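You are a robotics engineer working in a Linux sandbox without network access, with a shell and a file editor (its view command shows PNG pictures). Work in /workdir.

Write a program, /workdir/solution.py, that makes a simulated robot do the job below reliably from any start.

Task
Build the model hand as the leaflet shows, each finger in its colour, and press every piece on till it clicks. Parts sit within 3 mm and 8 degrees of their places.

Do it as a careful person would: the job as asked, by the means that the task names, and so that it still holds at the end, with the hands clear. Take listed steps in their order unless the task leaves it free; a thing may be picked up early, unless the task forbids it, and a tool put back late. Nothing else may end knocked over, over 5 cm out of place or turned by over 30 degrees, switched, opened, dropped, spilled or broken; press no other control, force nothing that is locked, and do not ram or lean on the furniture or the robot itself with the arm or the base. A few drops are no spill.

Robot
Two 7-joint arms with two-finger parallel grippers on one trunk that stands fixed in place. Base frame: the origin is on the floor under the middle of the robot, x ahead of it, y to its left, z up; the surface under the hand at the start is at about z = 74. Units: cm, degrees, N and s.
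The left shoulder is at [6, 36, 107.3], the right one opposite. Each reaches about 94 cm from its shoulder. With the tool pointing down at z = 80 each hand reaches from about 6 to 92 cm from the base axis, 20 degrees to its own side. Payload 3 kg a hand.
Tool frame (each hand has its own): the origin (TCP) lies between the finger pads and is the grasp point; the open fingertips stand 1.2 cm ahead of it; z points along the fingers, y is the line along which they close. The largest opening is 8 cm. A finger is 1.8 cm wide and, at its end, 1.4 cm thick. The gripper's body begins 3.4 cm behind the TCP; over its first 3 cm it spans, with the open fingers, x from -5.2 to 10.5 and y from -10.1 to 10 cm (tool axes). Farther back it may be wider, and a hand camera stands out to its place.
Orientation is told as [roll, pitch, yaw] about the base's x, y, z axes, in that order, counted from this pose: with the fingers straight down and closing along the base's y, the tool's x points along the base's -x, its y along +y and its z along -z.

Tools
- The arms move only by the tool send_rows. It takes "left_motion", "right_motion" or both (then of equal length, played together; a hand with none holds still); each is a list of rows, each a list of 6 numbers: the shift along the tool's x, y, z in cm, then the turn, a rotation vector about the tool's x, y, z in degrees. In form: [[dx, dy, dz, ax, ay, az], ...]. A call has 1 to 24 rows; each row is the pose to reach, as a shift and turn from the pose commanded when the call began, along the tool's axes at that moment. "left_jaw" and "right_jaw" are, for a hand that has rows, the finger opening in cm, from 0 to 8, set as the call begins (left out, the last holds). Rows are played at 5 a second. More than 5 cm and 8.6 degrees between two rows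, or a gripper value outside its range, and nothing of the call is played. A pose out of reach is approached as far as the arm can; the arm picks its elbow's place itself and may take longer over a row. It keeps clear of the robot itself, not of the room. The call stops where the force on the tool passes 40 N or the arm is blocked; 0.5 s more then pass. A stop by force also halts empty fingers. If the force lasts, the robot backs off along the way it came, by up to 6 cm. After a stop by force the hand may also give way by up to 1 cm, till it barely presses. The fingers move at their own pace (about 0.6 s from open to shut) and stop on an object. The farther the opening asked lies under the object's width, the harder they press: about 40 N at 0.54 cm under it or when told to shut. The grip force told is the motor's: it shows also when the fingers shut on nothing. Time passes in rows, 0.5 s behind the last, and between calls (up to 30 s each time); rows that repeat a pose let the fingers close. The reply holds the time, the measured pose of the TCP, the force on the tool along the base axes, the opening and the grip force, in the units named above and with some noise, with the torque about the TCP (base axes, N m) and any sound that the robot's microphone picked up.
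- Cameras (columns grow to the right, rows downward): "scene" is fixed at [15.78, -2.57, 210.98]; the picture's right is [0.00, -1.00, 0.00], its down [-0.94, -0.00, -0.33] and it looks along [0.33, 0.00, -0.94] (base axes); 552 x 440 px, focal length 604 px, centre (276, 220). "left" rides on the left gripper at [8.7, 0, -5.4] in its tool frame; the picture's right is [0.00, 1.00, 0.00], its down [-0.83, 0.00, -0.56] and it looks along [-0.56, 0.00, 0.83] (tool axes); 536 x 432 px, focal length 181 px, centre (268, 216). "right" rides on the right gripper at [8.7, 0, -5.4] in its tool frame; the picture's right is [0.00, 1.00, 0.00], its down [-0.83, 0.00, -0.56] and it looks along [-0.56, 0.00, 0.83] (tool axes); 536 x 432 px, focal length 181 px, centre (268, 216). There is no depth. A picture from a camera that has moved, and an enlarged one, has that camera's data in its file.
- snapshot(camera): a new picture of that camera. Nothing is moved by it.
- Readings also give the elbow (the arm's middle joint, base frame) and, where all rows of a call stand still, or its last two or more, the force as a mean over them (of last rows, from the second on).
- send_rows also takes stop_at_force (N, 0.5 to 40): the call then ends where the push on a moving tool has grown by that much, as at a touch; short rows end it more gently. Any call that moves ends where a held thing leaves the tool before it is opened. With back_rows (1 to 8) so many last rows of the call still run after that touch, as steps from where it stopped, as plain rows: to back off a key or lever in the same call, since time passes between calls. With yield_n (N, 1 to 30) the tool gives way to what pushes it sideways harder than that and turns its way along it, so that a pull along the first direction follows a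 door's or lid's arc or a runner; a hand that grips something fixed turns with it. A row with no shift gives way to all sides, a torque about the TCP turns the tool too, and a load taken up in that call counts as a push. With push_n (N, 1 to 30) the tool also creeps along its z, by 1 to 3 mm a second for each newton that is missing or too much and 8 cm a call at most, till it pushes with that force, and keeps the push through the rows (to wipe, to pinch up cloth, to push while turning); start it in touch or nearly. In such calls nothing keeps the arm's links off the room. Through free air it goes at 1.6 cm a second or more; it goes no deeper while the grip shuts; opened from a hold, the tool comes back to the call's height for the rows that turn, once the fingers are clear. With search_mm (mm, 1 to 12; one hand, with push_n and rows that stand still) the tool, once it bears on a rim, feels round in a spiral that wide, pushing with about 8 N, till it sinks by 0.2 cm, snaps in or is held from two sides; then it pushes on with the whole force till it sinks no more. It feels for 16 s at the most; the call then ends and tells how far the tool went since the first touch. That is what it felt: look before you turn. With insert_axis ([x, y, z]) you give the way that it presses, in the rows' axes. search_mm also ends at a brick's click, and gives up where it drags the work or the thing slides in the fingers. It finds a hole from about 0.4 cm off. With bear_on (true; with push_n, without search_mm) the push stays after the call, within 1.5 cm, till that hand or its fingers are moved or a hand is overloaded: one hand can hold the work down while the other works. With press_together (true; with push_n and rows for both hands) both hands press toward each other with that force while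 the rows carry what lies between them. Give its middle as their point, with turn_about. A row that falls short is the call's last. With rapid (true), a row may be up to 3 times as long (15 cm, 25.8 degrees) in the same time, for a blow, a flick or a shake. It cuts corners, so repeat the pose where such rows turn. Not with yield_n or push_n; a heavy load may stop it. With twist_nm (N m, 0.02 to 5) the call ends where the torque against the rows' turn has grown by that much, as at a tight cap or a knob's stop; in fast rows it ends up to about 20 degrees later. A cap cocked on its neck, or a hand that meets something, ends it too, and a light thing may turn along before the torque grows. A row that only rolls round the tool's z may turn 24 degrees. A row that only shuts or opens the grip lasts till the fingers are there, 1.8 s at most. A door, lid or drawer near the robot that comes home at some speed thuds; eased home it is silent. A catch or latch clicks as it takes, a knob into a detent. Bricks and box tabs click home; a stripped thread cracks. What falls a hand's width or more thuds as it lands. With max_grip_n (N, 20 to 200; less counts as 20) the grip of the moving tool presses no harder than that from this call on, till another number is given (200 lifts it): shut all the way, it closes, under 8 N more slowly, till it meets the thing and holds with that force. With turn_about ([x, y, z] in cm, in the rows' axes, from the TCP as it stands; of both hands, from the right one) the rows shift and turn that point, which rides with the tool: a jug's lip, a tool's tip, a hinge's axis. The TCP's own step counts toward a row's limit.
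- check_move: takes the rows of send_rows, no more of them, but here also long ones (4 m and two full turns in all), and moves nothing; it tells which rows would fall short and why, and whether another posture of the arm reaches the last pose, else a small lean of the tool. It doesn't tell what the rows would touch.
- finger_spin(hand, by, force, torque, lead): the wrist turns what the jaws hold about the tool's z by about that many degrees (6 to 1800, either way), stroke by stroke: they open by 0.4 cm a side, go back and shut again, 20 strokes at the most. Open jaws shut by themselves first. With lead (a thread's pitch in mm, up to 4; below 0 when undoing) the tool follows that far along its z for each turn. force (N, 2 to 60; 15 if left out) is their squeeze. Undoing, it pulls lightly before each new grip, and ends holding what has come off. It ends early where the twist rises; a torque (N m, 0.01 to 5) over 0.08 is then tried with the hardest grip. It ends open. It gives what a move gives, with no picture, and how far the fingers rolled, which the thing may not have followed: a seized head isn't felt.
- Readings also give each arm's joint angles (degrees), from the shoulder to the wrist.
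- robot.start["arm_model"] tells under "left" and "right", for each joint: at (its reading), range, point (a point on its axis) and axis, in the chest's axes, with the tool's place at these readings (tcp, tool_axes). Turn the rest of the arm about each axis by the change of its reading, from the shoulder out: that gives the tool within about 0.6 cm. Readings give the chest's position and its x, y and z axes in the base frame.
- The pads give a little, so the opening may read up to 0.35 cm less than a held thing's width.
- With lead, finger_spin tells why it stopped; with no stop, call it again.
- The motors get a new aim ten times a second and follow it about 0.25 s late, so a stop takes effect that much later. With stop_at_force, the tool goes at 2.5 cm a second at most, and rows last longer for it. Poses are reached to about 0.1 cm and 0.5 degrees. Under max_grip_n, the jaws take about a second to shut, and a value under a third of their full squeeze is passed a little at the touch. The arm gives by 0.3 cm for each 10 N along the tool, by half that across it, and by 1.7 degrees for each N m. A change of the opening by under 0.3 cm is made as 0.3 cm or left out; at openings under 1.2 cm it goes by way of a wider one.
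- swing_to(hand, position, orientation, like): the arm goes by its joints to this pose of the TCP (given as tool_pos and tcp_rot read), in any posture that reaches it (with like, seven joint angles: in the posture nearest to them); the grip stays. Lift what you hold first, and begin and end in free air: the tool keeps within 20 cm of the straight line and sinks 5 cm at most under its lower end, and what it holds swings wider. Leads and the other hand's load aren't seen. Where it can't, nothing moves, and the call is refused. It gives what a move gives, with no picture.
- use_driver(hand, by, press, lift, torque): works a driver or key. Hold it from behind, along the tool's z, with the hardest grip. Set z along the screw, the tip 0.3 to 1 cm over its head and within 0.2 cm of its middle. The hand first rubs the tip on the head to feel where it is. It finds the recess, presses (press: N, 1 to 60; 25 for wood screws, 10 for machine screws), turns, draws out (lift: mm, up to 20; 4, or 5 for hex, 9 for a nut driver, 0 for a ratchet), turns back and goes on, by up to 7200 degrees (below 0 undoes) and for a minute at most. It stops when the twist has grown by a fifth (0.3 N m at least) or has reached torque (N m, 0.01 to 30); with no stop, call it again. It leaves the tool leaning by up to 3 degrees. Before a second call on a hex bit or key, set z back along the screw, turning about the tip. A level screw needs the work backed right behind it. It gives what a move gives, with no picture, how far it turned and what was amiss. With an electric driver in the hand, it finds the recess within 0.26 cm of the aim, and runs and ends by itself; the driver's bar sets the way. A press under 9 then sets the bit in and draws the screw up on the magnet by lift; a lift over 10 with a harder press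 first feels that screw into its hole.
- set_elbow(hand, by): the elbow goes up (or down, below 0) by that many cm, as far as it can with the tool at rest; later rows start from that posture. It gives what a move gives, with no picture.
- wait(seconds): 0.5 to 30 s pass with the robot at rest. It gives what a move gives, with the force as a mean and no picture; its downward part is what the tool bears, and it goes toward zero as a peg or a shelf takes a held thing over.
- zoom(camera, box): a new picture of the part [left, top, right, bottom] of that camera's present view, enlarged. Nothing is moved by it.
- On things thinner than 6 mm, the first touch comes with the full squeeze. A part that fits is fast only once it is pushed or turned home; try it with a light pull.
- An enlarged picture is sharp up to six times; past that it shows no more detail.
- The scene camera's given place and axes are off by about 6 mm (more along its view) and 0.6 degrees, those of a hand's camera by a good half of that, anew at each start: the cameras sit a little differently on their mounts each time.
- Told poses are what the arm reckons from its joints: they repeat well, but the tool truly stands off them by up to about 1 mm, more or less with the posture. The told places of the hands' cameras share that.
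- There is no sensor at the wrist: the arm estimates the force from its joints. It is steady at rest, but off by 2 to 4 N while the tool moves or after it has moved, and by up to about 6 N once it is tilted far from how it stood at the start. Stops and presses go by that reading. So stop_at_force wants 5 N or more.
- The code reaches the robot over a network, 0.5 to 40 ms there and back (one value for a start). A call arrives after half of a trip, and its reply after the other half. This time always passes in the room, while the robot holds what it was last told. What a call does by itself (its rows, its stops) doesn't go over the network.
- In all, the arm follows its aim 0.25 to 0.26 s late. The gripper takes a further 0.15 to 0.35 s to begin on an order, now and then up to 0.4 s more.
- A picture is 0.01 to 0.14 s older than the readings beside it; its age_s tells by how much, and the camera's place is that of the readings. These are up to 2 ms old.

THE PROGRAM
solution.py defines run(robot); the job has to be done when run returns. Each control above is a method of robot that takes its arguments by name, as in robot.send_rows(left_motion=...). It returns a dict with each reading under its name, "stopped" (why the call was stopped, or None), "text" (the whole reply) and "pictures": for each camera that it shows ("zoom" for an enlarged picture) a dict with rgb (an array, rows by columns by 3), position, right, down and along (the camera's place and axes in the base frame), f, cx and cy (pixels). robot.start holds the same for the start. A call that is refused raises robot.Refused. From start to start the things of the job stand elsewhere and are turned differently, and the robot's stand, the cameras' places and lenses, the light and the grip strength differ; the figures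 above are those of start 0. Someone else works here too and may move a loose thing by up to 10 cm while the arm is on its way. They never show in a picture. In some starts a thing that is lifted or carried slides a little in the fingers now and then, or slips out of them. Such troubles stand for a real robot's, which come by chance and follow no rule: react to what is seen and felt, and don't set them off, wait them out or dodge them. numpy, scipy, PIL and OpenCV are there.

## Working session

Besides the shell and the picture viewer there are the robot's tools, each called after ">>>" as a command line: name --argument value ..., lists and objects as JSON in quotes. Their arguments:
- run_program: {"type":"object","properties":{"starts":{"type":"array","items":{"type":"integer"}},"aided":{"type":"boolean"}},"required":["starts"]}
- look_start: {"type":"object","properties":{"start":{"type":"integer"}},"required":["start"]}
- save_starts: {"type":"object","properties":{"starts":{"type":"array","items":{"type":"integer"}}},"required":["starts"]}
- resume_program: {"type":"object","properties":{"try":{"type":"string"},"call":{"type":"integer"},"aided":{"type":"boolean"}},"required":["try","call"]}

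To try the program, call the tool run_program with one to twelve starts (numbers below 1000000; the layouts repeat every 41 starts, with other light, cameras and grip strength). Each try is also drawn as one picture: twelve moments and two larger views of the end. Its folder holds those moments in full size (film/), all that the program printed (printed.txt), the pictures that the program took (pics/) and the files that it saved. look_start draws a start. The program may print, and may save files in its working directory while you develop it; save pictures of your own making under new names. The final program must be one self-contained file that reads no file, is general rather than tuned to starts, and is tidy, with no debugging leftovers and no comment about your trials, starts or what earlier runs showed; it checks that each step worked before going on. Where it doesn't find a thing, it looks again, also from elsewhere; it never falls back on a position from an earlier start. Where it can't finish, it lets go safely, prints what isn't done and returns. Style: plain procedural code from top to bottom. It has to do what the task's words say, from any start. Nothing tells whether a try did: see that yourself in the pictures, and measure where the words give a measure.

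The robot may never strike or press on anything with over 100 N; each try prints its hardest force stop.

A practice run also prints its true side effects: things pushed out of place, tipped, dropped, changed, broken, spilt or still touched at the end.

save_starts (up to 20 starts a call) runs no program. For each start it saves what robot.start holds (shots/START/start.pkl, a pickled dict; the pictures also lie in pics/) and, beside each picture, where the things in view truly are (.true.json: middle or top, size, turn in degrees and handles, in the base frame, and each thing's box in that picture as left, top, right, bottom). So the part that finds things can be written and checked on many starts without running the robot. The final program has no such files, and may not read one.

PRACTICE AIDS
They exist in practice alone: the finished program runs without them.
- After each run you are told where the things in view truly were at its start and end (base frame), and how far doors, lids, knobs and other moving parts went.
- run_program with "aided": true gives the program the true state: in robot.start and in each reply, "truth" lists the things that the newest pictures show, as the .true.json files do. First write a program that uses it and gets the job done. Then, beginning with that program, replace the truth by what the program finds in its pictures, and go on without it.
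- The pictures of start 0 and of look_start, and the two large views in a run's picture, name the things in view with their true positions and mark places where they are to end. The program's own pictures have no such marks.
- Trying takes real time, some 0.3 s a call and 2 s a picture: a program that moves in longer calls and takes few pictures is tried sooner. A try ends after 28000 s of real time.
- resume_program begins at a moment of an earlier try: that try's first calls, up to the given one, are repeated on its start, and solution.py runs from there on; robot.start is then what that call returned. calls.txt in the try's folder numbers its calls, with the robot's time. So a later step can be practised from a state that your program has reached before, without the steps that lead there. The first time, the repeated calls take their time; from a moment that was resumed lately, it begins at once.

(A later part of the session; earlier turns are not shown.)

>>> run_program --starts '[288,289,290,292,293,295,298,299,303,304,306,307]' --aided true

```text
start 288: the program ran to its end; ended at 1112 s after 816 calls; force stops 0; side effects: none; picture: runs/042_start288/film.png
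truly, at the start (base frame, cm): wrist stand middle [54.0, 3.4, 77.8], turned -95.0 degrees; printed palm middle [81.5, -32.0, 75.2], turned 133.0 degrees; red knuckle joint middle [76.1, 32.2, 75.1], turned -170.0 degrees; red finger tip middle [70.1, -10.8, 74.9], turned 146.0 degrees; orange knuckle joint middle [70.1, 13.5, 75.8], turned 88.0 degrees; orange finger joint middle [62.6, -36.5, 74.9], turned 115.0 degrees; orange finger tip middle [55.9, 36.2, 74.8], turned 157.0 degrees; yellow knuckle joint middle [83.2, 2.4, 74.9], turned -126.0 degrees; yellow finger joint middle [64.9, 20.0, 75.8], turned -87.0 degrees; yellow finger tip middle [62.8, -8.5, 74.8], turned -113.0 degrees; green knuckle joint middle [72.5, -4.0, 74.9], turned 81.0 degrees; green finger joint middle [76.2, 10.7, 74.9], turned 159.0 degrees; green finger tip middle [79.5, 25.0, 74.8], turned 114.0 degrees; blue knuckle joint middle [89.3, -15.5, 74.9], turned -150.0 degrees; blue finger joint middle [64.9, -16.4, 74.8], turned 97.0 degrees; blue finger tip middle [50.5, 20.3, 74.7], turned -5.0 degrees
truly, at the end (base frame, cm): wrist stand middle [47.9, -0.1, 77.8], turned -1.0 degrees; printed palm middle [46.2, -0.1, 85.0], turned 0.0 degrees; red knuckle joint middle [41.1, -0.1, 85.8], turned -164.0 degrees; red finger tip middle [41.1, -0.1, 88.3], turned 60.0 degrees; orange knuckle joint middle [44.4, -0.1, 90.8], turned -52.0 degrees; orange finger joint middle [44.4, -0.1, 93.7], turned -93.0 degrees; orange finger tip middle [44.4, -0.2, 95.6], turned -86.0 degrees; yellow knuckle joint middle [46.7, -0.1, 91.3], turned -89.0 degrees; yellow finger joint middle [46.7, -0.1, 94.6], turned -92.0 degrees; yellow finger tip middle [46.7, -0.1, 96.7], turned -90.0 degrees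; green knuckle joint middle [49.0, -0.1, 90.8], turned -91.0 degrees; green finger joint middle [49.1, -0.1, 93.9], turned -88.0 degrees; green finger tip middle [49.1, 0.0, 95.8], turned -88.0 degrees; blue knuckle joint middle [51.3, -0.1, 89.8], turned -54.0 degrees; blue finger joint middle [51.4, -0.1, 92.3], turned -127.0 degrees; blue finger tip middle [51.4, -0.1, 93.9], turned -86.0 degrees
The model hand is built.

start 289: the program ran to its end; ended at 977 s after 731 calls; force stops 0; side effects: none; picture: runs/042_start289/film.png
truly, at the start (base frame, cm): wrist stand middle [57.8, -9.4, 77.8], turned 136.0 degrees; printed palm middle [72.1, -41.7, 75.2], turned -82.0 degrees; red knuckle joint middle [81.9, -7.5, 75.0], turned -62.0 degrees; red finger tip middle [78.3, 22.9, 74.9], turned 164.0 degrees; orange knuckle joint middle [54.4, 8.8, 74.9], turned 147.0 degrees; orange finger joint middle [82.9, -22.5, 74.9], turned 106.0 degrees; orange finger tip middle [66.7, 28.0, 74.8], turned 159.0 degrees; yellow knuckle joint middle [60.4, -34.2, 75.8], turned -25.0 degrees; yellow finger joint middle [57.1, 2.6, 74.9], turned -175.0 degrees; yellow finger tip middle [74.0, -26.9, 74.8], turned 5.0 degrees; green knuckle joint middle [79.1, -15.1, 74.9], turned 110.0 degrees; green finger joint middle [75.1, -1.4, 74.9], turned -78.0 degrees; green finger tip middle [80.0, 14.1, 74.8], turned -21.0 degrees; blue knuckle joint middle [75.4, -21.8, 74.9], turned 140.0 degrees; blue finger joint middle [59.1, -42.2, 74.8], turned 109.0 degrees; blue finger tip middle [69.1, -10.1, 74.7], turned 154.0 degrees
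truly, at the end (base frame, cm): wrist stand middle [48.1, -10.1, 77.8], turned 0.0 degrees; printed palm middle [46.4, -10.1, 85.0], turned 0.0 degrees; red knuckle joint middle [41.3, -10.1, 85.8], turned 73.0 degrees; red finger tip middle [41.3, -10.2, 88.3], turned 59.0 degrees; orange knuckle joint middle [44.6, -10.1, 90.8], turned -64.0 degrees; orange finger joint middle [44.6, -10.1, 93.7], turned -96.0 degrees; orange finger tip middle [44.6, -10.1, 95.6], turned 83.0 degrees; yellow knuckle joint middle [46.9, -10.1, 91.3], turned -89.0 degrees; yellow finger joint middle [47.0, -10.1, 94.6], turned -90.0 degrees; yellow finger tip middle [47.0, -10.1, 96.7], turned -92.0 degrees; green knuckle joint middle [49.2, -10.1, 90.8], turned -91.0 degrees; green finger joint middle [49.2, -10.1, 93.9], turned -81.0 degrees; green finger tip middle [49.2, -10.1, 95.8], turned -84.0 degrees; blue knuckle joint middle [51.5, -10.1, 89.8], turned -89.0 degrees; blue finger joint middle [51.5, -10.1, 92.3], turned -90.0 degrees; blue finger tip middle [51.6, -10.1, 93.9], turned -82.0 degrees
orange tip: it is not where it was seen
The model hand is built.

start 290: the program ran to its end; ended at 1012 s after 758 calls; force stops 0; side effects: none; picture: runs/042_start290/film.png
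truly, at the start (base frame, cm): wrist stand middle [71.6, -4.3, 77.8], turned 162.0 degrees; printed palm middle [75.1, -19.7, 75.8], turned 86.0 degrees; red knuckle joint middle [55.7, 12.1, 75.0], turned 6.0 degrees; red finger tip middle [79.5, 6.8, 74.9], turned -20.0 degrees; orange knuckle joint middle [81.7, 21.0, 74.9], turned 38.0 degrees; orange finger joint middle [56.4, -26.0, 74.9], turned -150.0 degrees; orange finger tip middle [61.9, 33.2, 74.8], turned 99.0 degrees; yellow knuckle joint middle [80.7, -36.7, 74.9], turned 124.0 degrees; yellow finger joint middle [59.5, 23.0, 74.9], turned -70.0 degrees; yellow finger tip middle [52.8, -20.7, 74.8], turned -16.0 degrees; green knuckle joint middle [54.0, -3.5, 74.9], turned 5.0 degrees; green finger joint middle [57.1, 5.6, 74.9], turned -45.0 degrees; green finger tip middle [58.2, -11.9, 74.8], turned -78.0 degrees; blue knuckle joint middle [64.2, -29.3, 75.8], turned -140.0 degrees; blue finger joint middle [74.2, -24.3, 74.8], turned 6.0 degrees; blue finger tip middle [73.2, 15.0, 75.6], turned 20.0 degrees
truly, at the end (base frame, cm): wrist stand middle [38.9, -0.1, 77.8], turned 0.0 degrees; printed palm middle [37.2, -0.1, 85.0], turned 0.0 degrees; red knuckle joint middle [32.1, -0.1, 85.8], turned 72.0 degrees; red finger tip middle [32.2, -0.1, 88.3], turned 107.0 degrees; orange knuckle joint middle [35.5, -0.1, 90.8], turned -61.0 degrees; orange finger joint middle [35.5, -0.1, 93.7], turned 62.0 degrees; orange finger tip middle [35.5, -0.1, 95.6], turned 128.0 degrees; yellow knuckle joint middle [37.8, -0.1, 91.3], turned -107.0 degrees; yellow finger joint middle [37.8, 0.0, 94.6], turned -74.0 degrees; yellow finger tip middle [37.8, 0.0, 96.7], turned -106.0 degrees; green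 knuckle joint middle [40.1, -0.1, 90.8], turned -74.0 degrees; green finger joint middle [40.1, -0.1, 93.9], turned -107.0 degrees; green finger tip middle [40.1, -0.1, 95.8], turned -98.0 degrees; blue knuckle joint middle [42.4, -0.1, 89.8], turned -100.0 degrees; blue finger joint middle [42.4, -0.1, 92.3], turned 178.0 degrees; blue finger tip middle [42.4, -0.1, 93.9], turned -80.0 degrees
palm: the fingers met something on the way down
The model hand is built.

start 292: the program ran to its end; ended at 1091 s after 828 calls; force stops 0; side effects: none; picture: runs/042_start292/film.png
truly, at the start (base frame, cm): wrist stand middle [65.3, -9.2, 77.8], turned -92.0 degrees; printed palm middle [83.6, -43.2, 75.2], turned -161.0 degrees; red knuckle joint middle [60.9, 12.3, 75.1], turned -146.0 degrees; red finger tip middle [77.9, 1.0, 74.9], turned 172.0 degrees; orange knuckle joint middle [45.7, 19.6, 74.9], turned -168.0 degrees; orange finger joint middle [60.3, -21.8, 74.9], turned -9.0 degrees; orange finger tip middle [74.0, -20.4, 74.8], turned -18.0 degrees; yellow knuckle joint middle [63.3, -28.5, 75.8], turned -113.0 degrees; yellow finger joint middle [72.8, -12.6, 74.9], turned -153.0 degrees; yellow finger tip middle [78.2, -10.1, 74.8], turned -140.0 degrees; green knuckle joint middle [53.7, -28.5, 74.9], turned 45.0 degrees; green finger joint middle [55.9, -13.8, 74.9], turned 128.0 degrees; green finger tip middle [80.8, -14.5, 74.8], turned 138.0 degrees; blue knuckle joint middle [61.2, -38.6, 74.9], turned 30.0 degrees; blue finger joint middle [57.7, 2.0, 74.8], turned -113.0 degrees; blue finger tip middle [73.2, 28.3, 74.7], turned 33.0 degrees
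truly, at the end (base frame, cm): wrist stand middle [42.2, 0.2, 77.8], turned -1.0 degrees; printed palm middle [40.5, 0.2, 85.0], turned 0.0 degrees; red knuckle joint middle [35.4, 0.3, 85.8], turned 50.0 degrees; red finger tip middle [35.4, 0.3, 88.3], turned 44.0 degrees; orange knuckle joint middle [38.7, 0.2, 90.8], turned -71.0 degrees; orange finger joint middle [38.7, 0.3, 93.7], turned 66.0 degrees; orange finger tip middle [38.7, 0.3, 95.6], turned 61.0 degrees; yellow knuckle joint middle [41.0, 0.2, 91.3], turned -105.0 degrees; yellow finger joint middle [41.0, 0.3, 94.6], turned -105.0 degrees; yellow finger tip middle [41.0, 0.3, 96.7], turned -104.0 degrees; green knuckle joint middle [43.3, 0.2, 90.8], turned -101.0 degrees; green finger joint middle [43.3, 0.3, 93.9], turned -126.0 degrees; green finger tip middle [43.4, 0.3, 95.8], turned -100.0 degrees; blue knuckle joint middle [45.6, 0.2, 89.8], turned -76.0 degrees; blue finger joint middle [45.7, 0.2, 92.3], turned -91.0 degrees; blue finger tip middle [45.7, 0.2, 93.9], turned 62.0 degrees
palm: the fingers shut without it
blue knuckle: it slipped out of the fingers
The model hand is built.

start 293: the program ran to its end; ended at 1098 s after 824 calls; force stops 0; side effects: none; picture: runs/042_start293/film.png
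truly, at the start (base frame, cm): wrist stand middle [60.8, -8.0, 77.8], turned 2.0 degrees; printed palm middle [46.8, -24.9, 75.2], turned 62.0 degrees; red knuckle joint middle [76.0, -7.2, 75.0], turned -21.0 degrees; red finger tip middle [57.2, 21.4, 74.9], turned -63.0 degrees; orange knuckle joint middle [53.9, 15.9, 74.9], turned 122.0 degrees; orange finger joint middle [90.6, -26.5, 74.9], turned 82.0 degrees; orange finger tip middle [77.2, 22.8, 74.8], turned 93.0 degrees; yellow knuckle joint middle [76.7, 0.7, 74.9], turned -170.0 degrees; yellow finger joint middle [66.2, 5.5, 74.9], turned 129.0 degrees; yellow finger tip middle [80.0, -44.1, 74.8], turned 20.0 degrees; green knuckle joint middle [74.3, -16.3, 74.9], turned -114.0 degrees; green finger joint middle [81.7, 13.0, 74.9], turned -78.0 degrees; green finger tip middle [58.1, 29.7, 74.8], turned 31.0 degrees; blue knuckle joint middle [62.7, -17.6, 74.9], turned -149.0 degrees; blue finger joint middle [71.3, -30.0, 75.7], turned 18.0 degrees; blue finger tip middle [47.5, 9.7, 74.7], turned 73.0 degrees
truly, at the end (base frame, cm): wrist stand middle [47.8, -3.8, 77.8], turned -1.0 degrees; printed palm middle [46.1, -3.8, 85.0], turned -1.0 degrees; red knuckle joint middle [41.0, -3.7, 85.8], turned 53.0 degrees; red finger tip middle [41.0, -3.7, 88.3], turned 50.0 degrees; orange knuckle joint middle [44.3, -3.8, 90.8], turned -81.0 degrees; orange finger joint middle [44.3, -3.8, 93.7], turned -17.0 degrees; orange finger tip middle [44.3, -3.7, 95.6], turned 82.0 degrees; yellow knuckle joint middle [46.6, -3.8, 91.3], turned -90.0 degrees; yellow finger joint middle [46.6, -3.8, 94.6], turned -105.0 degrees; yellow finger tip middle [46.6, -3.8, 96.7], turned -93.0 degrees;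 green knuckle joint middle [48.9, -3.9, 90.8], turned -89.0 degrees; green finger joint middle [48.9, -3.9, 93.9], turned -90.0 degrees; green finger tip middle [48.9, -3.9, 95.8], turned -97.0 degrees; blue knuckle joint middle [51.2, -3.9, 89.8], turned -93.0 degrees; blue finger joint middle [51.2, -3.9, 92.3], turned 88.0 degrees; blue finger tip middle [51.3, -3.9, 93.9], turned -69.0 degrees
red knuckle: it is not where it was seen
orange middle: it slipped out of the fingers
blue middle: it slipped out of the fingers
The model hand is built.

start 295: the program ran to its end; ended at 982 s after 729 calls; force stops 0; side effects: none; picture: runs/042_start295/film.png
truly, at the start (base frame, cm): wrist stand middle [62.7, -4.0, 77.8], turned 2.0 degrees; printed palm middle [73.1, -26.7, 79.3], turned -90.0 degrees; red knuckle joint middle [54.6, 20.6, 75.0], turned 81.0 degrees; red finger tip middle [55.3, 27.4, 74.9], turned 108.0 degrees; orange knuckle joint middle [66.8, 9.1, 75.8], turned -111.0 degrees; orange finger joint middle [50.0, -20.2, 75.8], turned -13.0 degrees; orange finger tip middle [37.3, 12.1, 74.8], turned 147.0 degrees; yellow knuckle joint middle [69.1, -38.5, 74.9], turned -61.0 degrees; yellow finger joint middle [77.1, 22.3, 74.9], turned -23.0 degrees; yellow finger tip middle [83.5, -28.6, 74.8], turned -14.0 degrees; green knuckle joint middle [66.7, -14.2, 74.9], turned 75.0 degrees; green finger joint middle [77.0, 11.9, 74.9], turned 109.0 degrees; green finger tip middle [71.0, 30.4, 74.8], turned 4.0 degrees; blue knuckle joint middle [85.3, -19.3, 74.9], turned 172.0 degrees; blue finger joint middle [54.8, 8.6, 74.8], turned -58.0 degrees; blue finger tip middle [66.3, 20.6, 75.6], turned 132.0 degrees
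truly, at the end (base frame, cm): wrist stand middle [47.8, -4.1, 77.8], turned 0.0 degrees; printed palm middle [46.1, -4.1, 85.0], turned 0.0 degrees; red knuckle joint middle [41.0, -4.1, 85.8], turned 89.0 degrees; red finger tip middle [41.0, -4.1, 88.3], turned 94.0 degrees; orange knuckle joint middle [44.4, -4.1, 90.8], turned -76.0 degrees; orange finger joint middle [44.4, -4.1, 93.7], turned 86.0 degrees; orange finger tip middle [44.4, -4.1, 95.6], turned -92.0 degrees; yellow knuckle joint middle [46.7, -4.1, 91.3], turned 162.0 degrees; yellow finger joint middle [46.7, -4.1, 94.6], turned -112.0 degrees; yellow finger tip middle [46.7, -4.1, 96.7], turned -90.0 degrees; green knuckle joint middle [49.0, -4.2, 90.8], turned -90.0 degrees; green finger joint middle [49.0, -4.2, 93.9], turned -88.0 degrees; green finger tip middle [49.0, -4.2, 95.8], turned -92.0 degrees; blue knuckle joint middle [51.3, -4.2, 89.8], turned -87.0 degrees; blue finger joint middle [51.2, -4.2, 92.3], turned -77.0 degrees; blue finger tip middle [51.2, -4.2, 93.9], turned -86.0 degrees
yellow knuckle: it is not where it was seen
The model hand is built.

start 298: the program ran to its end; ended at 999 s after 754 calls; force stops 0; side effects: none; picture: runs/042_start298/film.png
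truly, at the start (base frame, cm): wrist stand middle [70.6, -6.0, 77.8], turned 152.0 degrees; printed palm middle [90.3, -27.7, 75.2], turned -171.0 degrees; red knuckle joint middle [62.2, 31.3, 75.1], turned -93.0 degrees; red finger tip middle [68.9, 16.8, 75.8], turned 87.0 degrees; orange knuckle joint middle [70.6, 37.8, 74.9], turned -46.0 degrees; orange finger joint middle [74.4, -33.1, 74.9], turned 17.0 degrees; orange finger tip middle [78.4, 9.0, 74.8], turned -112.0 degrees; yellow knuckle joint middle [38.5, -12.2, 74.9], turned 138.0 degrees; yellow finger joint middle [49.1, -4.2, 74.9], turned 7.0 degrees; yellow finger tip middle [55.9, -40.0, 74.8], turned 30.0 degrees; green knuckle joint middle [54.3, -13.4, 74.9], turned -16.0 degrees; green finger joint middle [67.1, 35.4, 74.9], turned 70.0 degrees; green finger tip middle [63.8, 8.9, 75.7], turned 110.0 degrees; blue knuckle joint middle [53.6, -29.0, 74.9], turned 46.0 degrees; blue finger joint middle [56.3, -0.6, 74.8], turned 33.0 degrees; blue finger tip middle [42.6, 6.0, 74.7], turned -176.0 degrees
truly, at the end (base frame, cm): wrist stand middle [39.0, -2.1, 77.8], turned 0.0 degrees; printed palm middle [37.3, -2.1, 85.0], turned 0.0 degrees; red knuckle joint middle [32.2, -2.0, 85.8], turned 10.0 degrees; red finger tip middle [32.2, -2.0, 88.3], turned 115.0 degrees; orange knuckle joint middle [35.5, -2.0, 90.8], turned -57.0 degrees; orange finger joint middle [35.6, -2.1, 93.7], turned 64.0 degrees; orange finger tip middle [35.6, -2.1, 95.6], turned 117.0 degrees; yellow knuckle joint middle [37.8, -2.0, 91.3], turned 37.0 degrees; yellow finger joint middle [37.9, -2.0, 94.6], turned -64.0 degrees; yellow finger tip middle [37.9, -2.0, 96.7], turned -106.0 degrees; green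 knuckle joint middle [40.1, -2.1, 90.8], turned -100.0 degrees; green finger joint middle [40.2, -2.1, 93.9], turned -70.0 degrees; green finger tip middle [40.2, -2.1, 95.8], turned -75.0 degrees; blue knuckle joint middle [42.4, -2.1, 89.8], turned -105.0 degrees; blue finger joint middle [42.5, -2.1, 92.3], turned -95.0 degrees; blue finger tip middle [42.5, -2.1, 93.9], turned -81.0 degrees
yellow knuckle: it slipped out of the fingers
yellow knuckle: it doesn't show on the table
blue tip: it slipped out of the fingers
The model hand is built.

start 299: the program ran to its end; ended at 1039 s after 781 calls; force stops 1, the hardest at 40 N; side effects: none; picture: runs/042_start299/film.png
truly, at the start (base frame, cm): wrist stand middle [67.6, -1.6, 77.8], turned -149.0 degrees; printed palm middle [92.9, -25.9, 75.5], turned -125.0 degrees; red knuckle joint middle [83.4, 13.9, 75.0], turned -99.0 degrees; red finger tip middle [79.5, 27.1, 74.9], turned 144.0 degrees; orange knuckle joint middle [82.7, -0.8, 74.9], turned -70.0 degrees; orange finger joint middle [56.2, -22.5, 74.9], turned 117.0 degrees; orange finger tip middle [76.6, 18.8, 74.8], turned -37.0 degrees; yellow knuckle joint middle [81.5, 4.6, 74.9], turned 102.0 degrees; yellow finger joint middle [64.5, 16.4, 75.8], turned -166.0 degrees; yellow finger tip middle [54.4, -13.1, 74.8], turned 110.0 degrees; green knuckle joint middle [74.7, -40.3, 74.9], turned 105.0 degrees; green finger joint middle [61.8, 28.7, 75.8], turned -65.0 degrees; green finger tip middle [60.4, 10.9, 75.7], turned -104.0 degrees; blue knuckle joint middle [57.4, -40.0, 74.9], turned 84.0 degrees; blue finger joint middle [77.1, -16.7, 74.8], turned 39.0 degrees; blue finger tip middle [42.1, 14.0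, 74.7], turned -30.0 degrees
truly, at the end (base frame, cm): wrist stand middle [47.9, 0.0, 77.8], turned 0.0 degrees; printed palm middle [46.2, 0.0, 85.0], turned 0.0 degrees; red knuckle joint middle [41.1, 0.1, 85.8], turned 93.0 degrees; red finger tip middle [41.2, 0.1, 88.3], turned 53.0 degrees; orange knuckle joint middle [44.5, 0.0, 90.8], turned -94.0 degrees; orange finger joint middle [44.5, 0.0, 93.7], turned 86.0 degrees; orange finger tip middle [44.5, 0.0, 95.6], turned 105.0 degrees; yellow knuckle joint middle [46.8, 0.0, 91.3], turned -92.0 degrees; yellow finger joint middle [46.8, 0.1, 94.6], turned -97.0 degrees; yellow finger tip middle [46.8, 0.1, 96.7], turned -93.0 degrees; green knuckle joint middle [49.1, 0.0, 90.8], turned -92.0 degrees; green finger joint middle [49.1, 0.0, 93.9], turned -80.0 degrees; green finger tip middle [49.1, 0.0, 95.8], turned -89.0 degrees; blue knuckle joint middle [51.4, 0.0, 89.8], turned -84.0 degrees; blue finger joint middle [51.4, 0.0, 92.3], turned 90.0 degrees; blue finger tip middle [51.4, 0.0, 93.9], turned -77.0 degrees
blue knuckle: it slipped out of the fingers
blue middle: it slipped out of the fingers
The model hand is built.

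start 303: the program ran to its end; ended at 904 s after 680 calls; force stops 0; side effects: none; picture: runs/042_start303/film.png
truly, at the start (base frame, cm): wrist stand middle [61.8, -11.6, 77.8], turned -89.0 degrees; printed palm middle [76.9, -14.5, 75.2], turned 87.0 degrees; red knuckle joint middle [51.3, 1.4, 75.0], turned 75.0 degrees; red finger tip middle [73.7, 20.1, 74.9], turned -103.0 degrees; orange knuckle joint middle [71.5, 9.9, 75.0], turned -19.0 degrees; orange finger joint middle [61.8, -46.2, 74.9], turned 104.0 degrees; orange finger tip middle [51.4, 16.5, 74.8], turned 44.0 degrees; yellow knuckle joint middle [74.7, 3.6, 74.9], turned -76.0 degrees; yellow finger joint middle [74.2, 8.5, 74.9], turned -19.0 degrees; yellow finger tip middle [46.1, -13.0, 74.8], turned -112.0 degrees; green knuckle joint middle [37.5, -30.7, 74.9], turned -49.0 degrees; green finger joint middle [53.1, -12.1, 74.9], turned 45.0 degrees; green finger tip middle [61.9, -2.6, 74.8], turned -123.0 degrees; blue knuckle joint middle [58.0, -44.0, 74.9], turned -26.0 degrees; blue finger joint middle [69.7, -28.5, 74.8], turned 139.0 degrees; blue finger tip middle [49.4, 6.5, 74.7], turned -92.0 degrees
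truly, at the end (base frame, cm): wrist stand middle [39.0, -0.1, 77.8], turned 0.0 degrees; printed palm middle [37.3, -0.1, 85.0], turned 0.0 degrees; red knuckle joint middle [32.2, -0.1, 85.8], turned 108.0 degrees; red finger tip middle [32.2, 0.0, 88.3], turned 73.0 degrees; orange knuckle joint middle [35.6, -0.1, 90.8], turned 150.0 degrees; orange finger joint middle [35.6, -0.1, 93.7], turned 59.0 degrees; orange finger tip middle [35.6, -0.1, 95.6], turned 128.0 degrees; yellow knuckle joint middle [37.9, -0.1, 91.3], turned -109.0 degrees; yellow finger joint middle [37.9, 0.0, 94.6], turned -67.0 degrees; yellow finger tip middle [37.9, 0.0, 96.7], turned -108.0 degrees; green knuckle joint middle [40.2, -0.1, 90.8], turned -107.0 degrees; green finger joint middle [40.2, 0.0, 93.9], turned -101.0 degrees; green finger tip middle [40.2, 0.0, 95.8], turned 40.0 degrees; blue knuckle joint middle [42.5, -0.1, 89.8], turned -102.0 degrees; blue finger joint middle [42.5, -0.1, 92.3], turned -102.0 degrees; blue finger tip middle [42.5, -0.1, 93.9], turned -76.0 degrees
The model hand is built.

start 304: the program ran to its end; ended at 1133 s after 898 calls; force stops 0; side effects: none; picture: runs/042_start304/film.png
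truly, at the start (base frame, cm): wrist stand middle [55.3, -7.3, 77.8], turned -3.0 degrees; printed palm middle [71.1, -7.2, 75.2], turned 105.0 degrees; red knuckle joint middle [61.2, 33.8, 75.0], turned -145.0 degrees; red finger tip middle [66.6, 36.6, 74.9], turned 9.0 degrees; orange knuckle joint middle [73.2, 3.7, 74.9], turned -76.0 degrees; orange finger joint middle [59.1, -32.7, 74.9], turned -103.0 degrees; orange finger tip middle [52.6, 11.4, 74.8], turned 65.0 degrees; yellow knuckle joint middle [63.3, -23.6, 74.9], turned 128.0 degrees; yellow finger joint middle [50.6, 5.1, 74.9], turned 162.0 degrees; yellow finger tip middle [68.2, -39.3, 74.8], turned 116.0 degrees; green knuckle joint middle [47.9, -24.3, 75.8], turned 30.0 degrees; green finger joint middle [72.5, 27.7, 74.9], turned 28.0 degrees; green finger tip middle [43.6, 10.5, 74.8], turned -3.0 degrees; blue knuckle joint middle [80.1, -33.7, 74.9], turned 108.0 degrees; blue finger joint middle [65.3, -16.2, 74.8], turned 47.0 degrees; blue finger tip middle [48.6, 12.1, 74.7], turned 177.0 degrees
truly, at the end (base frame, cm): wrist stand middle [48.0, -10.2, 77.8], turned 0.0 degrees; printed palm middle [46.3, -10.2, 85.0], turned 0.0 degrees; red knuckle joint middle [41.2, -10.2, 85.8], turned 97.0 degrees; red finger tip middle [41.2, -10.2, 88.3], turned -156.0 degrees; orange knuckle joint middle [44.6, -10.2, 90.8], turned -67.0 degrees; orange finger joint middle [44.6, -10.2, 93.7], turned -93.0 degrees; orange finger tip middle [44.6, -10.2, 95.6], turned 97.0 degrees; yellow knuckle joint middle [46.9, -10.2, 91.3], turned -94.0 degrees; yellow finger joint middle [46.9, -10.2, 94.6], turned -81.0 degrees; yellow finger tip middle [47.0, -10.2, 96.7], turned -162.0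 degrees; green knuckle joint middle [49.2, -10.2, 90.8], turned -66.0 degrees; green finger joint middle [49.2, -10.2, 93.9], turned -85.0 degrees; green finger tip middle [49.2, -10.2, 95.8], turned -46.0 degrees; blue knuckle joint middle [51.5, -10.2, 89.8], turned -87.0 degrees; blue finger joint middle [51.5, -10.2, 92.3], turned -88.0 degrees; blue finger tip middle [51.5, -10.2, 93.9], turned -86.0 degrees
red tip: it slipped out of the fingers
yellow tip: it slipped out of the fingers
green tip: it slipped out of the fingers
green tip: it doesn't show on the table
The model hand is built.

start 306: the program ran to its end; ended at 1024 s after 714 calls; force stops 0; side effects: none; picture: runs/042_start306/film.png
truly, at the start (base frame, cm): wrist stand middle [68.2, -8.0, 77.8], turned -18.0 degrees; printed palm middle [81.4, -6.9, 75.2], turned -101.0 degrees; red knuckle joint middle [55.5, -4.9, 75.0], turned 131.0 degrees; red finger tip middle [60.1, 7.7, 74.9], turned -85.0 degrees; orange knuckle joint middle [81.8, 12.4, 74.9], turned 171.0 degrees; orange finger joint middle [82.6, -39.3, 74.9], turned 162.0 degrees; orange finger tip middle [66.5, 31.2, 74.8], turned 9.0 degrees; yellow knuckle joint middle [64.5, -26.9, 75.8], turned 23.0 degrees; yellow finger joint middle [59.0, 15.8, 74.9], turned 145.0 degrees; yellow finger tip middle [73.7, -21.8, 74.8], turned 154.0 degrees; green knuckle joint middle [47.0, -15.9, 74.9], turned 8.0 degrees; green finger joint middle [70.7, 26.2, 74.9], turned 2.0 degrees; green finger tip middle [49.1, 4.6, 74.8], turned 24.0 degrees; blue knuckle joint middle [58.8, -42.8, 74.9], turned -30.0 degrees; blue finger joint middle [60.7, 3.9, 74.8], turned 54.0 degrees; blue finger tip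 middle [53.1, -16.1, 74.7], turned -166.0 degrees
truly, at the end (base frame, cm): wrist stand middle [39.0, -0.1, 77.8], turned 1.0 degrees; printed palm middle [37.3, -0.1, 85.0], turned 0.0 degrees; red knuckle joint middle [32.2, -0.1, 85.8], turned 70.0 degrees; red finger tip middle [32.2, -0.1, 88.3], turned 72.0 degrees; orange knuckle joint middle [35.6, -0.1, 90.8], turned -31.0 degrees; orange finger joint middle [35.6, -0.1, 93.7], turned 60.0 degrees; orange finger tip middle [35.6, -0.1, 95.6], turned 123.0 degrees; yellow knuckle joint middle [37.9, -0.1, 91.3], turned -106.0 degrees; yellow finger joint middle [37.9, 0.0, 94.6], turned -70.0 degrees; yellow finger tip middle [37.9, 0.0, 96.7], turned -106.0 degrees; green knuckle joint middle [40.2, -0.1, 90.8], turned -107.0 degrees; green finger joint middle [40.2, -0.1, 93.9], turned -70.0 degrees; green finger tip middle [40.3, 0.0, 95.8], turned -44.0 degrees; blue knuckle joint middle [42.5, 0.0, 89.8], turned -103.0 degrees; blue finger joint middle [42.5, 0.0, 92.3], turned -73.0 degrees; blue finger tip middle [42.5, 0.0, 93.9], turned -104.0 degrees
The model hand is built.

start 307: the program ran to its end; ended at 1029 s after 743 calls; force stops 0; side effects: none; picture: runs/042_start307/film.png
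truly, at the start (base frame, cm): wrist stand middle [61.8, -1.7, 77.8], turned -115.0 degrees; printed palm middle [63.8, -16.3, 75.3], turned 6.0 degrees; red knuckle joint middle [50.3, 5.6, 75.0], turned -108.0 degrees; red finger tip middle [50.4, 19.1, 74.9], turned -70.0 degrees; orange knuckle joint middle [53.6, 32.5, 74.9], turned 58.0 degrees; orange finger joint middle [70.1, -40.4, 74.9], turned 157.0 degrees; orange finger tip middle [67.3, 24.8, 75.7], turned -96.0 degrees; yellow knuckle joint middle [48.1, -2.6, 74.9], turned -3.0 degrees; yellow finger joint middle [73.8, 25.6, 74.9], turned 100.0 degrees; yellow finger tip middle [75.1, -34.7, 74.8], turned 42.0 degrees; green knuckle joint middle [46.6, -13.0, 74.9], turned -177.0 degrees; green finger joint middle [74.8, -1.6, 74.9], turned -25.0 degrees; green finger tip middle [72.3, 4.2, 74.8], turned 11.0 degrees; blue knuckle joint middle [50.6, -39.0, 74.9], turned -95.0 degrees; blue finger joint middle [49.8, -25.6, 74.8], turned 42.0 degrees; blue finger tip middle [73.1, 18.3, 74.7], turned 41.0 degrees
truly, at the end (base frame, cm): wrist stand middle [39.1, 8.1, 77.8], turned 0.0 degrees; printed palm middle [37.4, 8.1, 85.0], turned 0.0 degrees; red knuckle joint middle [32.3, 8.1, 85.8], turned 115.0 degrees; red finger tip middle [32.3, 8.1, 88.3], turned 117.0 degrees; orange knuckle joint middle [35.6, 8.1, 90.8], turned -58.0 degrees; orange finger joint middle [35.6, 8.1, 93.7], turned 47.0 degrees; orange finger tip middle [35.5, 8.1, 95.6], turned 95.0 degrees; yellow knuckle joint middle [37.9, 8.1, 91.3], turned -76.0 degrees; yellow finger joint middle [38.0, 8.1, 94.6], turned -68.0 degrees; yellow finger tip middle [38.0, 8.1, 96.7], turned -102.0 degrees; green knuckle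 joint middle [40.2, 8.1, 90.8], turned -76.0 degrees; green finger joint middle [40.3, 8.1, 93.9], turned -93.0 degrees; green finger tip middle [40.3, 8.1, 95.8], turned -100.0 degrees; blue knuckle joint middle [42.5, 8.1, 89.8], turned -108.0 degrees; blue finger joint middle [42.5, 8.1, 92.3], turned -88.0 degrees; blue finger tip middle [42.5, 8.1, 93.9], turned -107.0 degrees
The model hand is built.
```

```bash
cd /workdir; ls; ls dev tmp | head -120; wc -l dev/*.py solution.py; ls runs | tail -30
```

```text
dev
pics
runs
scenes
shots
solution.py
start0
tmp
dev:
build.py
debug.py
lib.py
p1_models.py
p2_see.py
p3_find.py
p4_plan.py
p5_move.py
p6_look.py
p7_job.py

tmp:
a.png
a1.txt
a2.txt
all.sh
all1.txt
all2.txt
b.png
base.py
cal.pkl
cal.py
col.py
dev_bak_038
dg.py
e.py
e1.py
e10.py
e11.py
e2.py
e3.py
e4.py
e5.py
e6.py
e7.py
e8.py
e9.py
ed.py
f1.txt
f2.txt
fake.py
far.py
fin.py
h14.png
h18.png
h9.png
i0.txt
i1.txt
ip.py
iv.py
kin.py
lg.sh
ln.py
m.py
m0.png
m0.txt
m1.png
m1.txt
mg.py
mg0.txt
mg1.txt
mg2.py
mkscenes.py
mont.py
o1.txt
o2.txt
o3.txt
o4.txt
o5.txt
pa.py
pg.py
pl.py
rect.py
sg.py
sh.py
si.py
snap
sol_keep.py
sum.sh
sv.py
sv.sh
sv0.txt
sv1.txt
sv2.txt
svd.py
t.py
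t1.py
t10.py
t11.py
t12.py
t13.py
t14.py
t15.py
t16.py
t2.py
t3.py
t4.py
t5.py
t6.py
t7.py
t8.py
t9.py
tab.py
things0.pkl
things1.pkl
things12.pkl
things14.pkl
things18.pkl
things24.pkl
things3.pkl
things30.pkl
things31.pkl
things5.pkl
things7.pkl
things8.pkl
tl.py
trouble0.pkl
trouble1.pkl
trouble12.pkl
    17 dev/build.py
    86 dev/debug.py
    76 dev/lib.py
   184 dev/p1_models.py
   208 dev/p2_see.py
   269 dev/p3_find.py
   391 dev/p4_plan.py
   205 dev/p5_move.py
   229 dev/p6_look.py
   356 dev/p7_job.py
  1932 solution.py
  3953 total
037_start96
038_start223
038_start227
038_start228
038_start236
038_start238
038_start242
039_start112
040_start112
041_start127
041_start130
041_start133
041_start138
041_start147
041_start150
041_start154
041_start156
041_start160
042_start288
042_start289
042_start290
042_start292
042_start293
042_start295
042_start298
042_start299
042_start303
042_start304
042_start306
042_start307
```

```bash
cd /workdir; cat dev/build.py; cat dev/p1_models.py
```

```text
"""build.py final | build.py [LAST=n] [PATIENCE=n] [resume=path/to/cNN.pkl]"""
import glob,sys,re,pickle,zlib,base64
src=''.join(open(f).read() for f in sorted(glob.glob('/workdir/dev/p[0-9]_*.py')))
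if sys.argv[1:]==['final']:
    src=''.join(l for l in src.splitlines(True) if not l.rstrip().endswith('# dbg'))
else:
    opt={'LAST':'17','PATIENCE':'99','RESUME':'None'}
    for a in sys.argv[1:]:
        k,v=a.split('=')
        if k=='resume':
            c=pickle.load(open(v,'rb'))
            for h in ('left','right'): c[0][h]['first']['rgb']=c[0][h]['first']['rgb']*0
            opt['RESUME']=repr(base64.b64encode(zlib.compress(pickle.dumps(c))).decode()); print('resume at call',c[2])
        else: opt[k]=v
    dbg=open('/workdir/dev/debug.py').read().replace('exec(OPTIONS)','\n'.join(f'{k} = {v}' for k,v in opt.items()))
    src=src+'\n\n'+dbg
open('/workdir/solution.py','w').write(src); compile(src,'s','exec'); print(len(src.splitlines()),'lines')
"""Builds the model hand: palm on the stand, then thumb, knuckles, middle joints and tips.

Units are cm and degrees. A pose is a 4 x 4 matrix, a shape a list of convex
parts (arrays of corners), and a cloud an array of points on surfaces.
"""
import itertools

import cv2
import numpy as np
from scipy import ndimage
from scipy.optimize import linear_sum_assignment
from scipy.spatial import ConvexHull, cKDTree
from scipy.spatial.distance import cdist
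from scipy.spatial.transform import Rotation

# ---------------------------------------------------------------- the kit

TABLE = 74.0
SIDE = {'left': 1, 'right': -1}
OTHER = {'left': 'right', 'right': 'left'}

# (colour, kind): radius, length of the body, radius of the peg on top; in the leaflet's order.
PIECES = {
    ('red', 'knuckle'): (1.10, 3.0, 0.375), ('red', 'tip'): (1.00, 3.0, 0),
    ('orange', 'knuckle'): (0.98, 3.6, 0.375), ('yellow', 'knuckle'): (0.98, 4.0, 0.375),
    ('green', 'knuckle'): (0.98, 3.7, 0.375), ('blue', 'knuckle'): (0.93, 3.0, 0.375),
    ('orange', 'middle'): (0.90, 2.3, 0.3), ('yellow', 'middle'): (0.90, 2.6, 0.3),
    ('green', 'middle'): (0.90, 2.4, 0.3), ('blue', 'middle'): (0.85, 2.0, 0.3),
    ('orange', 'tip'): (0.83, 2.4, 0), ('yellow', 'tip'): (0.83, 2.5, 0),
    ('green', 'tip'): (0.83, 2.4, 0), ('blue', 'tip'): (0.78, 2.2, 0),
}
FINGERS = ('orange', 'yellow', 'green', 'blue')
PEG = 0.9
# The palm's frame: origin under the wrist, x from the thumb to the little finger, z up.
PALM_PEGS = {'red': (-6.8, 3.6), 'orange': (-3.45, 8.3), 'yellow': (-1.15, 8.6),
             'green': (1.15, 8.3), 'blue': (3.45, 7.6)}
PALM_FACES = [
    [(-2.4, 0), (2.45, 0), (3.9, 1.8), (4.25, 2.55), (4.6, 7.6), (-4.6, 7.6), (-4.6, 0.75)],
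    [(-4.5, 0.7), (-7.7, 2.5), (-7.9, 2.75), (-8.0, 3.6), (-4.5, 3.6)],
    [(-5.4, 3.55), (-4.6, 4.6), (-4.0, 4.6), (-4.0, 3.55)],
    [(-4.6, 7.0), (-4.6, 8.3), (2.3, 8.3), (2.3, 7.0)],
    [(-2.3, 8.0), (-2.3, 8.6), (0, 8.6), (0, 8.0)],
]
PALM_MIDDLE = np.array([-0.7, 0, 4.5])
STUMP_TOP = 6.2


# ---------------------------------------------------------------- poses and shapes

def unit(v):
    return np.asarray(v, float) / np.linalg.norm(v)


def heading(v):
    return np.degrees(np.arctan2(v[1], v[0]))


def wrap(angle):
    return (angle + 180) % 360 - 180


def shift(x=0.0, y=0.0, z=0.0):
    T = np.eye(4)
    T[:3, 3] = x, y, z
    return T


def turn(x=0.0, y=0.0, z=0.0):
    """The pose that turns by this rotation vector."""
    T = np.eye(4)
    T[:3, :3] = cv2.Rodrigues(np.radians([x, y, z], dtype=float))[0]
    return T


def turn_of(T):
    return Rotation.from_matrix(T[:3, :3]).as_rotvec(degrees=True)


def turning(a, b):
    """The smallest turn that takes the direction a to b."""
    return turn(*Rotation.align_vectors(b, a)[0].as_rotvec(degrees=True))


def apart(a, b):
    """The distance and the angle between two poses."""
    return np.linalg.norm(a[:3, 3] - b[:3, 3]), np.linalg.norm(turn_of(np.linalg.inv(a) @ b))


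def apply(T, points):
    return np.asarray(points) @ T[:3, :3].T + T[:3, 3]


def placed(T, shape):
    return [apply(T, part) for part in shape]


def lowest(T, parts):
    return apply(T, np.vstack(parts))[:, 2].min()


def raised(T, by):
    return shift(z=by) @ T


DOWN = turn(y=180)


def tool_pose(point, yaw, pitch=0.0):
    """Fingers closing level; with pitch > 0 they point along yaw, the camera underneath."""
    return shift(*point) @ turn(z=yaw) @ turn(y=-pitch) @ DOWN


def box(x0, x1, y0, y1, z0, z1):
    return np.array([(x, y, z) for x in (x0, x1) for y in (y0, y1) for z in (z0, z1)], float)


def turned(profile, x=0.0, y=0.0):
    """A round convex part with an upright axis, from its (height, radius) profile."""
    a = np.radians(np.arange(0, 360, 18))
    return np.vstack([np.c_[x + r * np.cos(a), y + r * np.sin(a), z + 0 * a] for z, r in profile])


def peg(x, z, radius, length=PEG):
    return turned([(z - 0.3, radius), (z + length - 0.1, radius), (z + length, radius - 0.1)], x)


def piece_shape(radius, length, peg_radius):
    """A finger piece, its socket at the origin and its axis along z."""
    foot = [(0, 0.87 * radius), (0.2, radius)]
    if not peg_radius:
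        dome = [(length - radius + radius * np.sin(a), radius * np.cos(a)) for a in np.radians(range(0, 91, 15))]
        return [turned(foot + dome)]
    waist = length / 2
    return [turned(foot + [(waist + 0.05, 0.9 * radius)]),
            turned([(waist - 0.05, 0.9 * radius), (length - 0.4, radius), (length, 0.85 * radius)]),
            peg(0, length, peg_radius)]


SHAPES = {name: piece_shape(*sizes) for name, sizes in PIECES.items()}
SHAPES['palm'] = ([np.array([(x, y, z) for x, z in face for y in (-1.2, 1.2)]) for face in PALM_FACES]
                  + [peg(x, z, 0.45) for x, z in PALM_PEGS.values()])
# The stand has the palm's axes: the thick peg is on the thumb's side, at -x.
STAND_BASE = [box(-7, 7, -5, 5, 0, 2)]
STUMP = [np.vstack([turned([(2, 1)]) * (3.0, 2.1, 1), turned([(STUMP_TOP, 1)]) * (2.4, 1.5, 1)]),
         peg(-1, STUMP_TOP, 0.6, 1.4), peg(1, STUMP_TOP, 0.4, 1.4)]
SHAPES['stand'] = STAND_BASE + STUMP
# What else stands on the table: two dowel boards, the palm's rack and the leaflet on its easel.
for name, half, pins in (('long board', 10.5, (-7.5, -2.5, 2.5, 7.5)), ('short board', 8.0, (-5, 0, 5))):
    SHAPES[name] = [box(-half, half, -5.25, 5.25, 0, 0.9)] + [peg(x, 0.9, 0.3) + (0, y, 0) for x in pins for y in (-2.8, 2.8)]
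SHAPES['rack'] = [box(-4.8, 4.8, -3.5, 3.5, 0, 0.8), box(-4.5, 4.5, 1.3, 2.1, 0, 3.2), box(-4.5, 4.5, -2.1, -1.3, 0, 3.2)]
SHAPES['leaflet'] = [np.vstack([box(0, 19, -21, 21, 0, 0), box(12.5, 15.5, -21, 21, 27, 27)])]


def label(name):
    return name if isinstance(name, str) else ' '.join(name)


def places(stand):
    """Where each part belongs with the stand at this pose."""
    found = {'stand': stand, 'palm': stand @ shift(z=STUMP_TOP)}
    tops = {colour: found['palm'] @ shift(x, 0, z) for colour, (x, z) in PALM_PEGS.items()}
    for name, (_, length, _) in PIECES.items():
        found[name] = tops[name[0]]
        tops[name[0]] = found[name] @ shift(z=length)
    return found


SHAPES['model'] = [part for name, T in places(np.eye(4)).items() for part in placed(T, SHAPES[name])]


def finger_shape(gap, sweep=0.0):
    """Both fingers in the tool frame; sweep adds the room that each crosses as it shuts."""
    inner, outer = gap / 2 - sweep, gap / 2
    finger = np.vstack([box(-0.9, 0.9, inner, outer + 1.4, 1.2, 1.2), box(-1.05, 1.05, inner, outer + 2.6, -3.4, -3.4)])
    return [finger, finger * (1, -1, 1)]


GRIPPER_BODY = [box(-1.9, 1.9, -10.1, 10.1, -9.5, -3.4), box(-5.2, -1.9, -1.6, 1.6, -8.5, -5.0),
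                box(7.5, 11.0, -1.8, 1.8, -8.7, -5.1), box(1.9, 9.0, -1.2, 1.2, -10.5, -7.0),
                box(-4.4, 4.4, -4.4, 4.4, -16.0, -10.5)]
# The dark pads at the widest opening, and the camera's nominal mount, in the tool frame.
PAD = np.array([(0.74, 5.0, 1.08), (0.71, 4, 1.11), (-0.56, 4, 1.12), (-0.85, 4, 0.59), (-0.85, 4, -0.55),
                (-0.86, 4.85, -0.55), (0.74, 5.0, -0.49)])
MOUNT = shift(8.651, 0, -5.323) @ turn(y=-34.22) @ turn(z=90)
```

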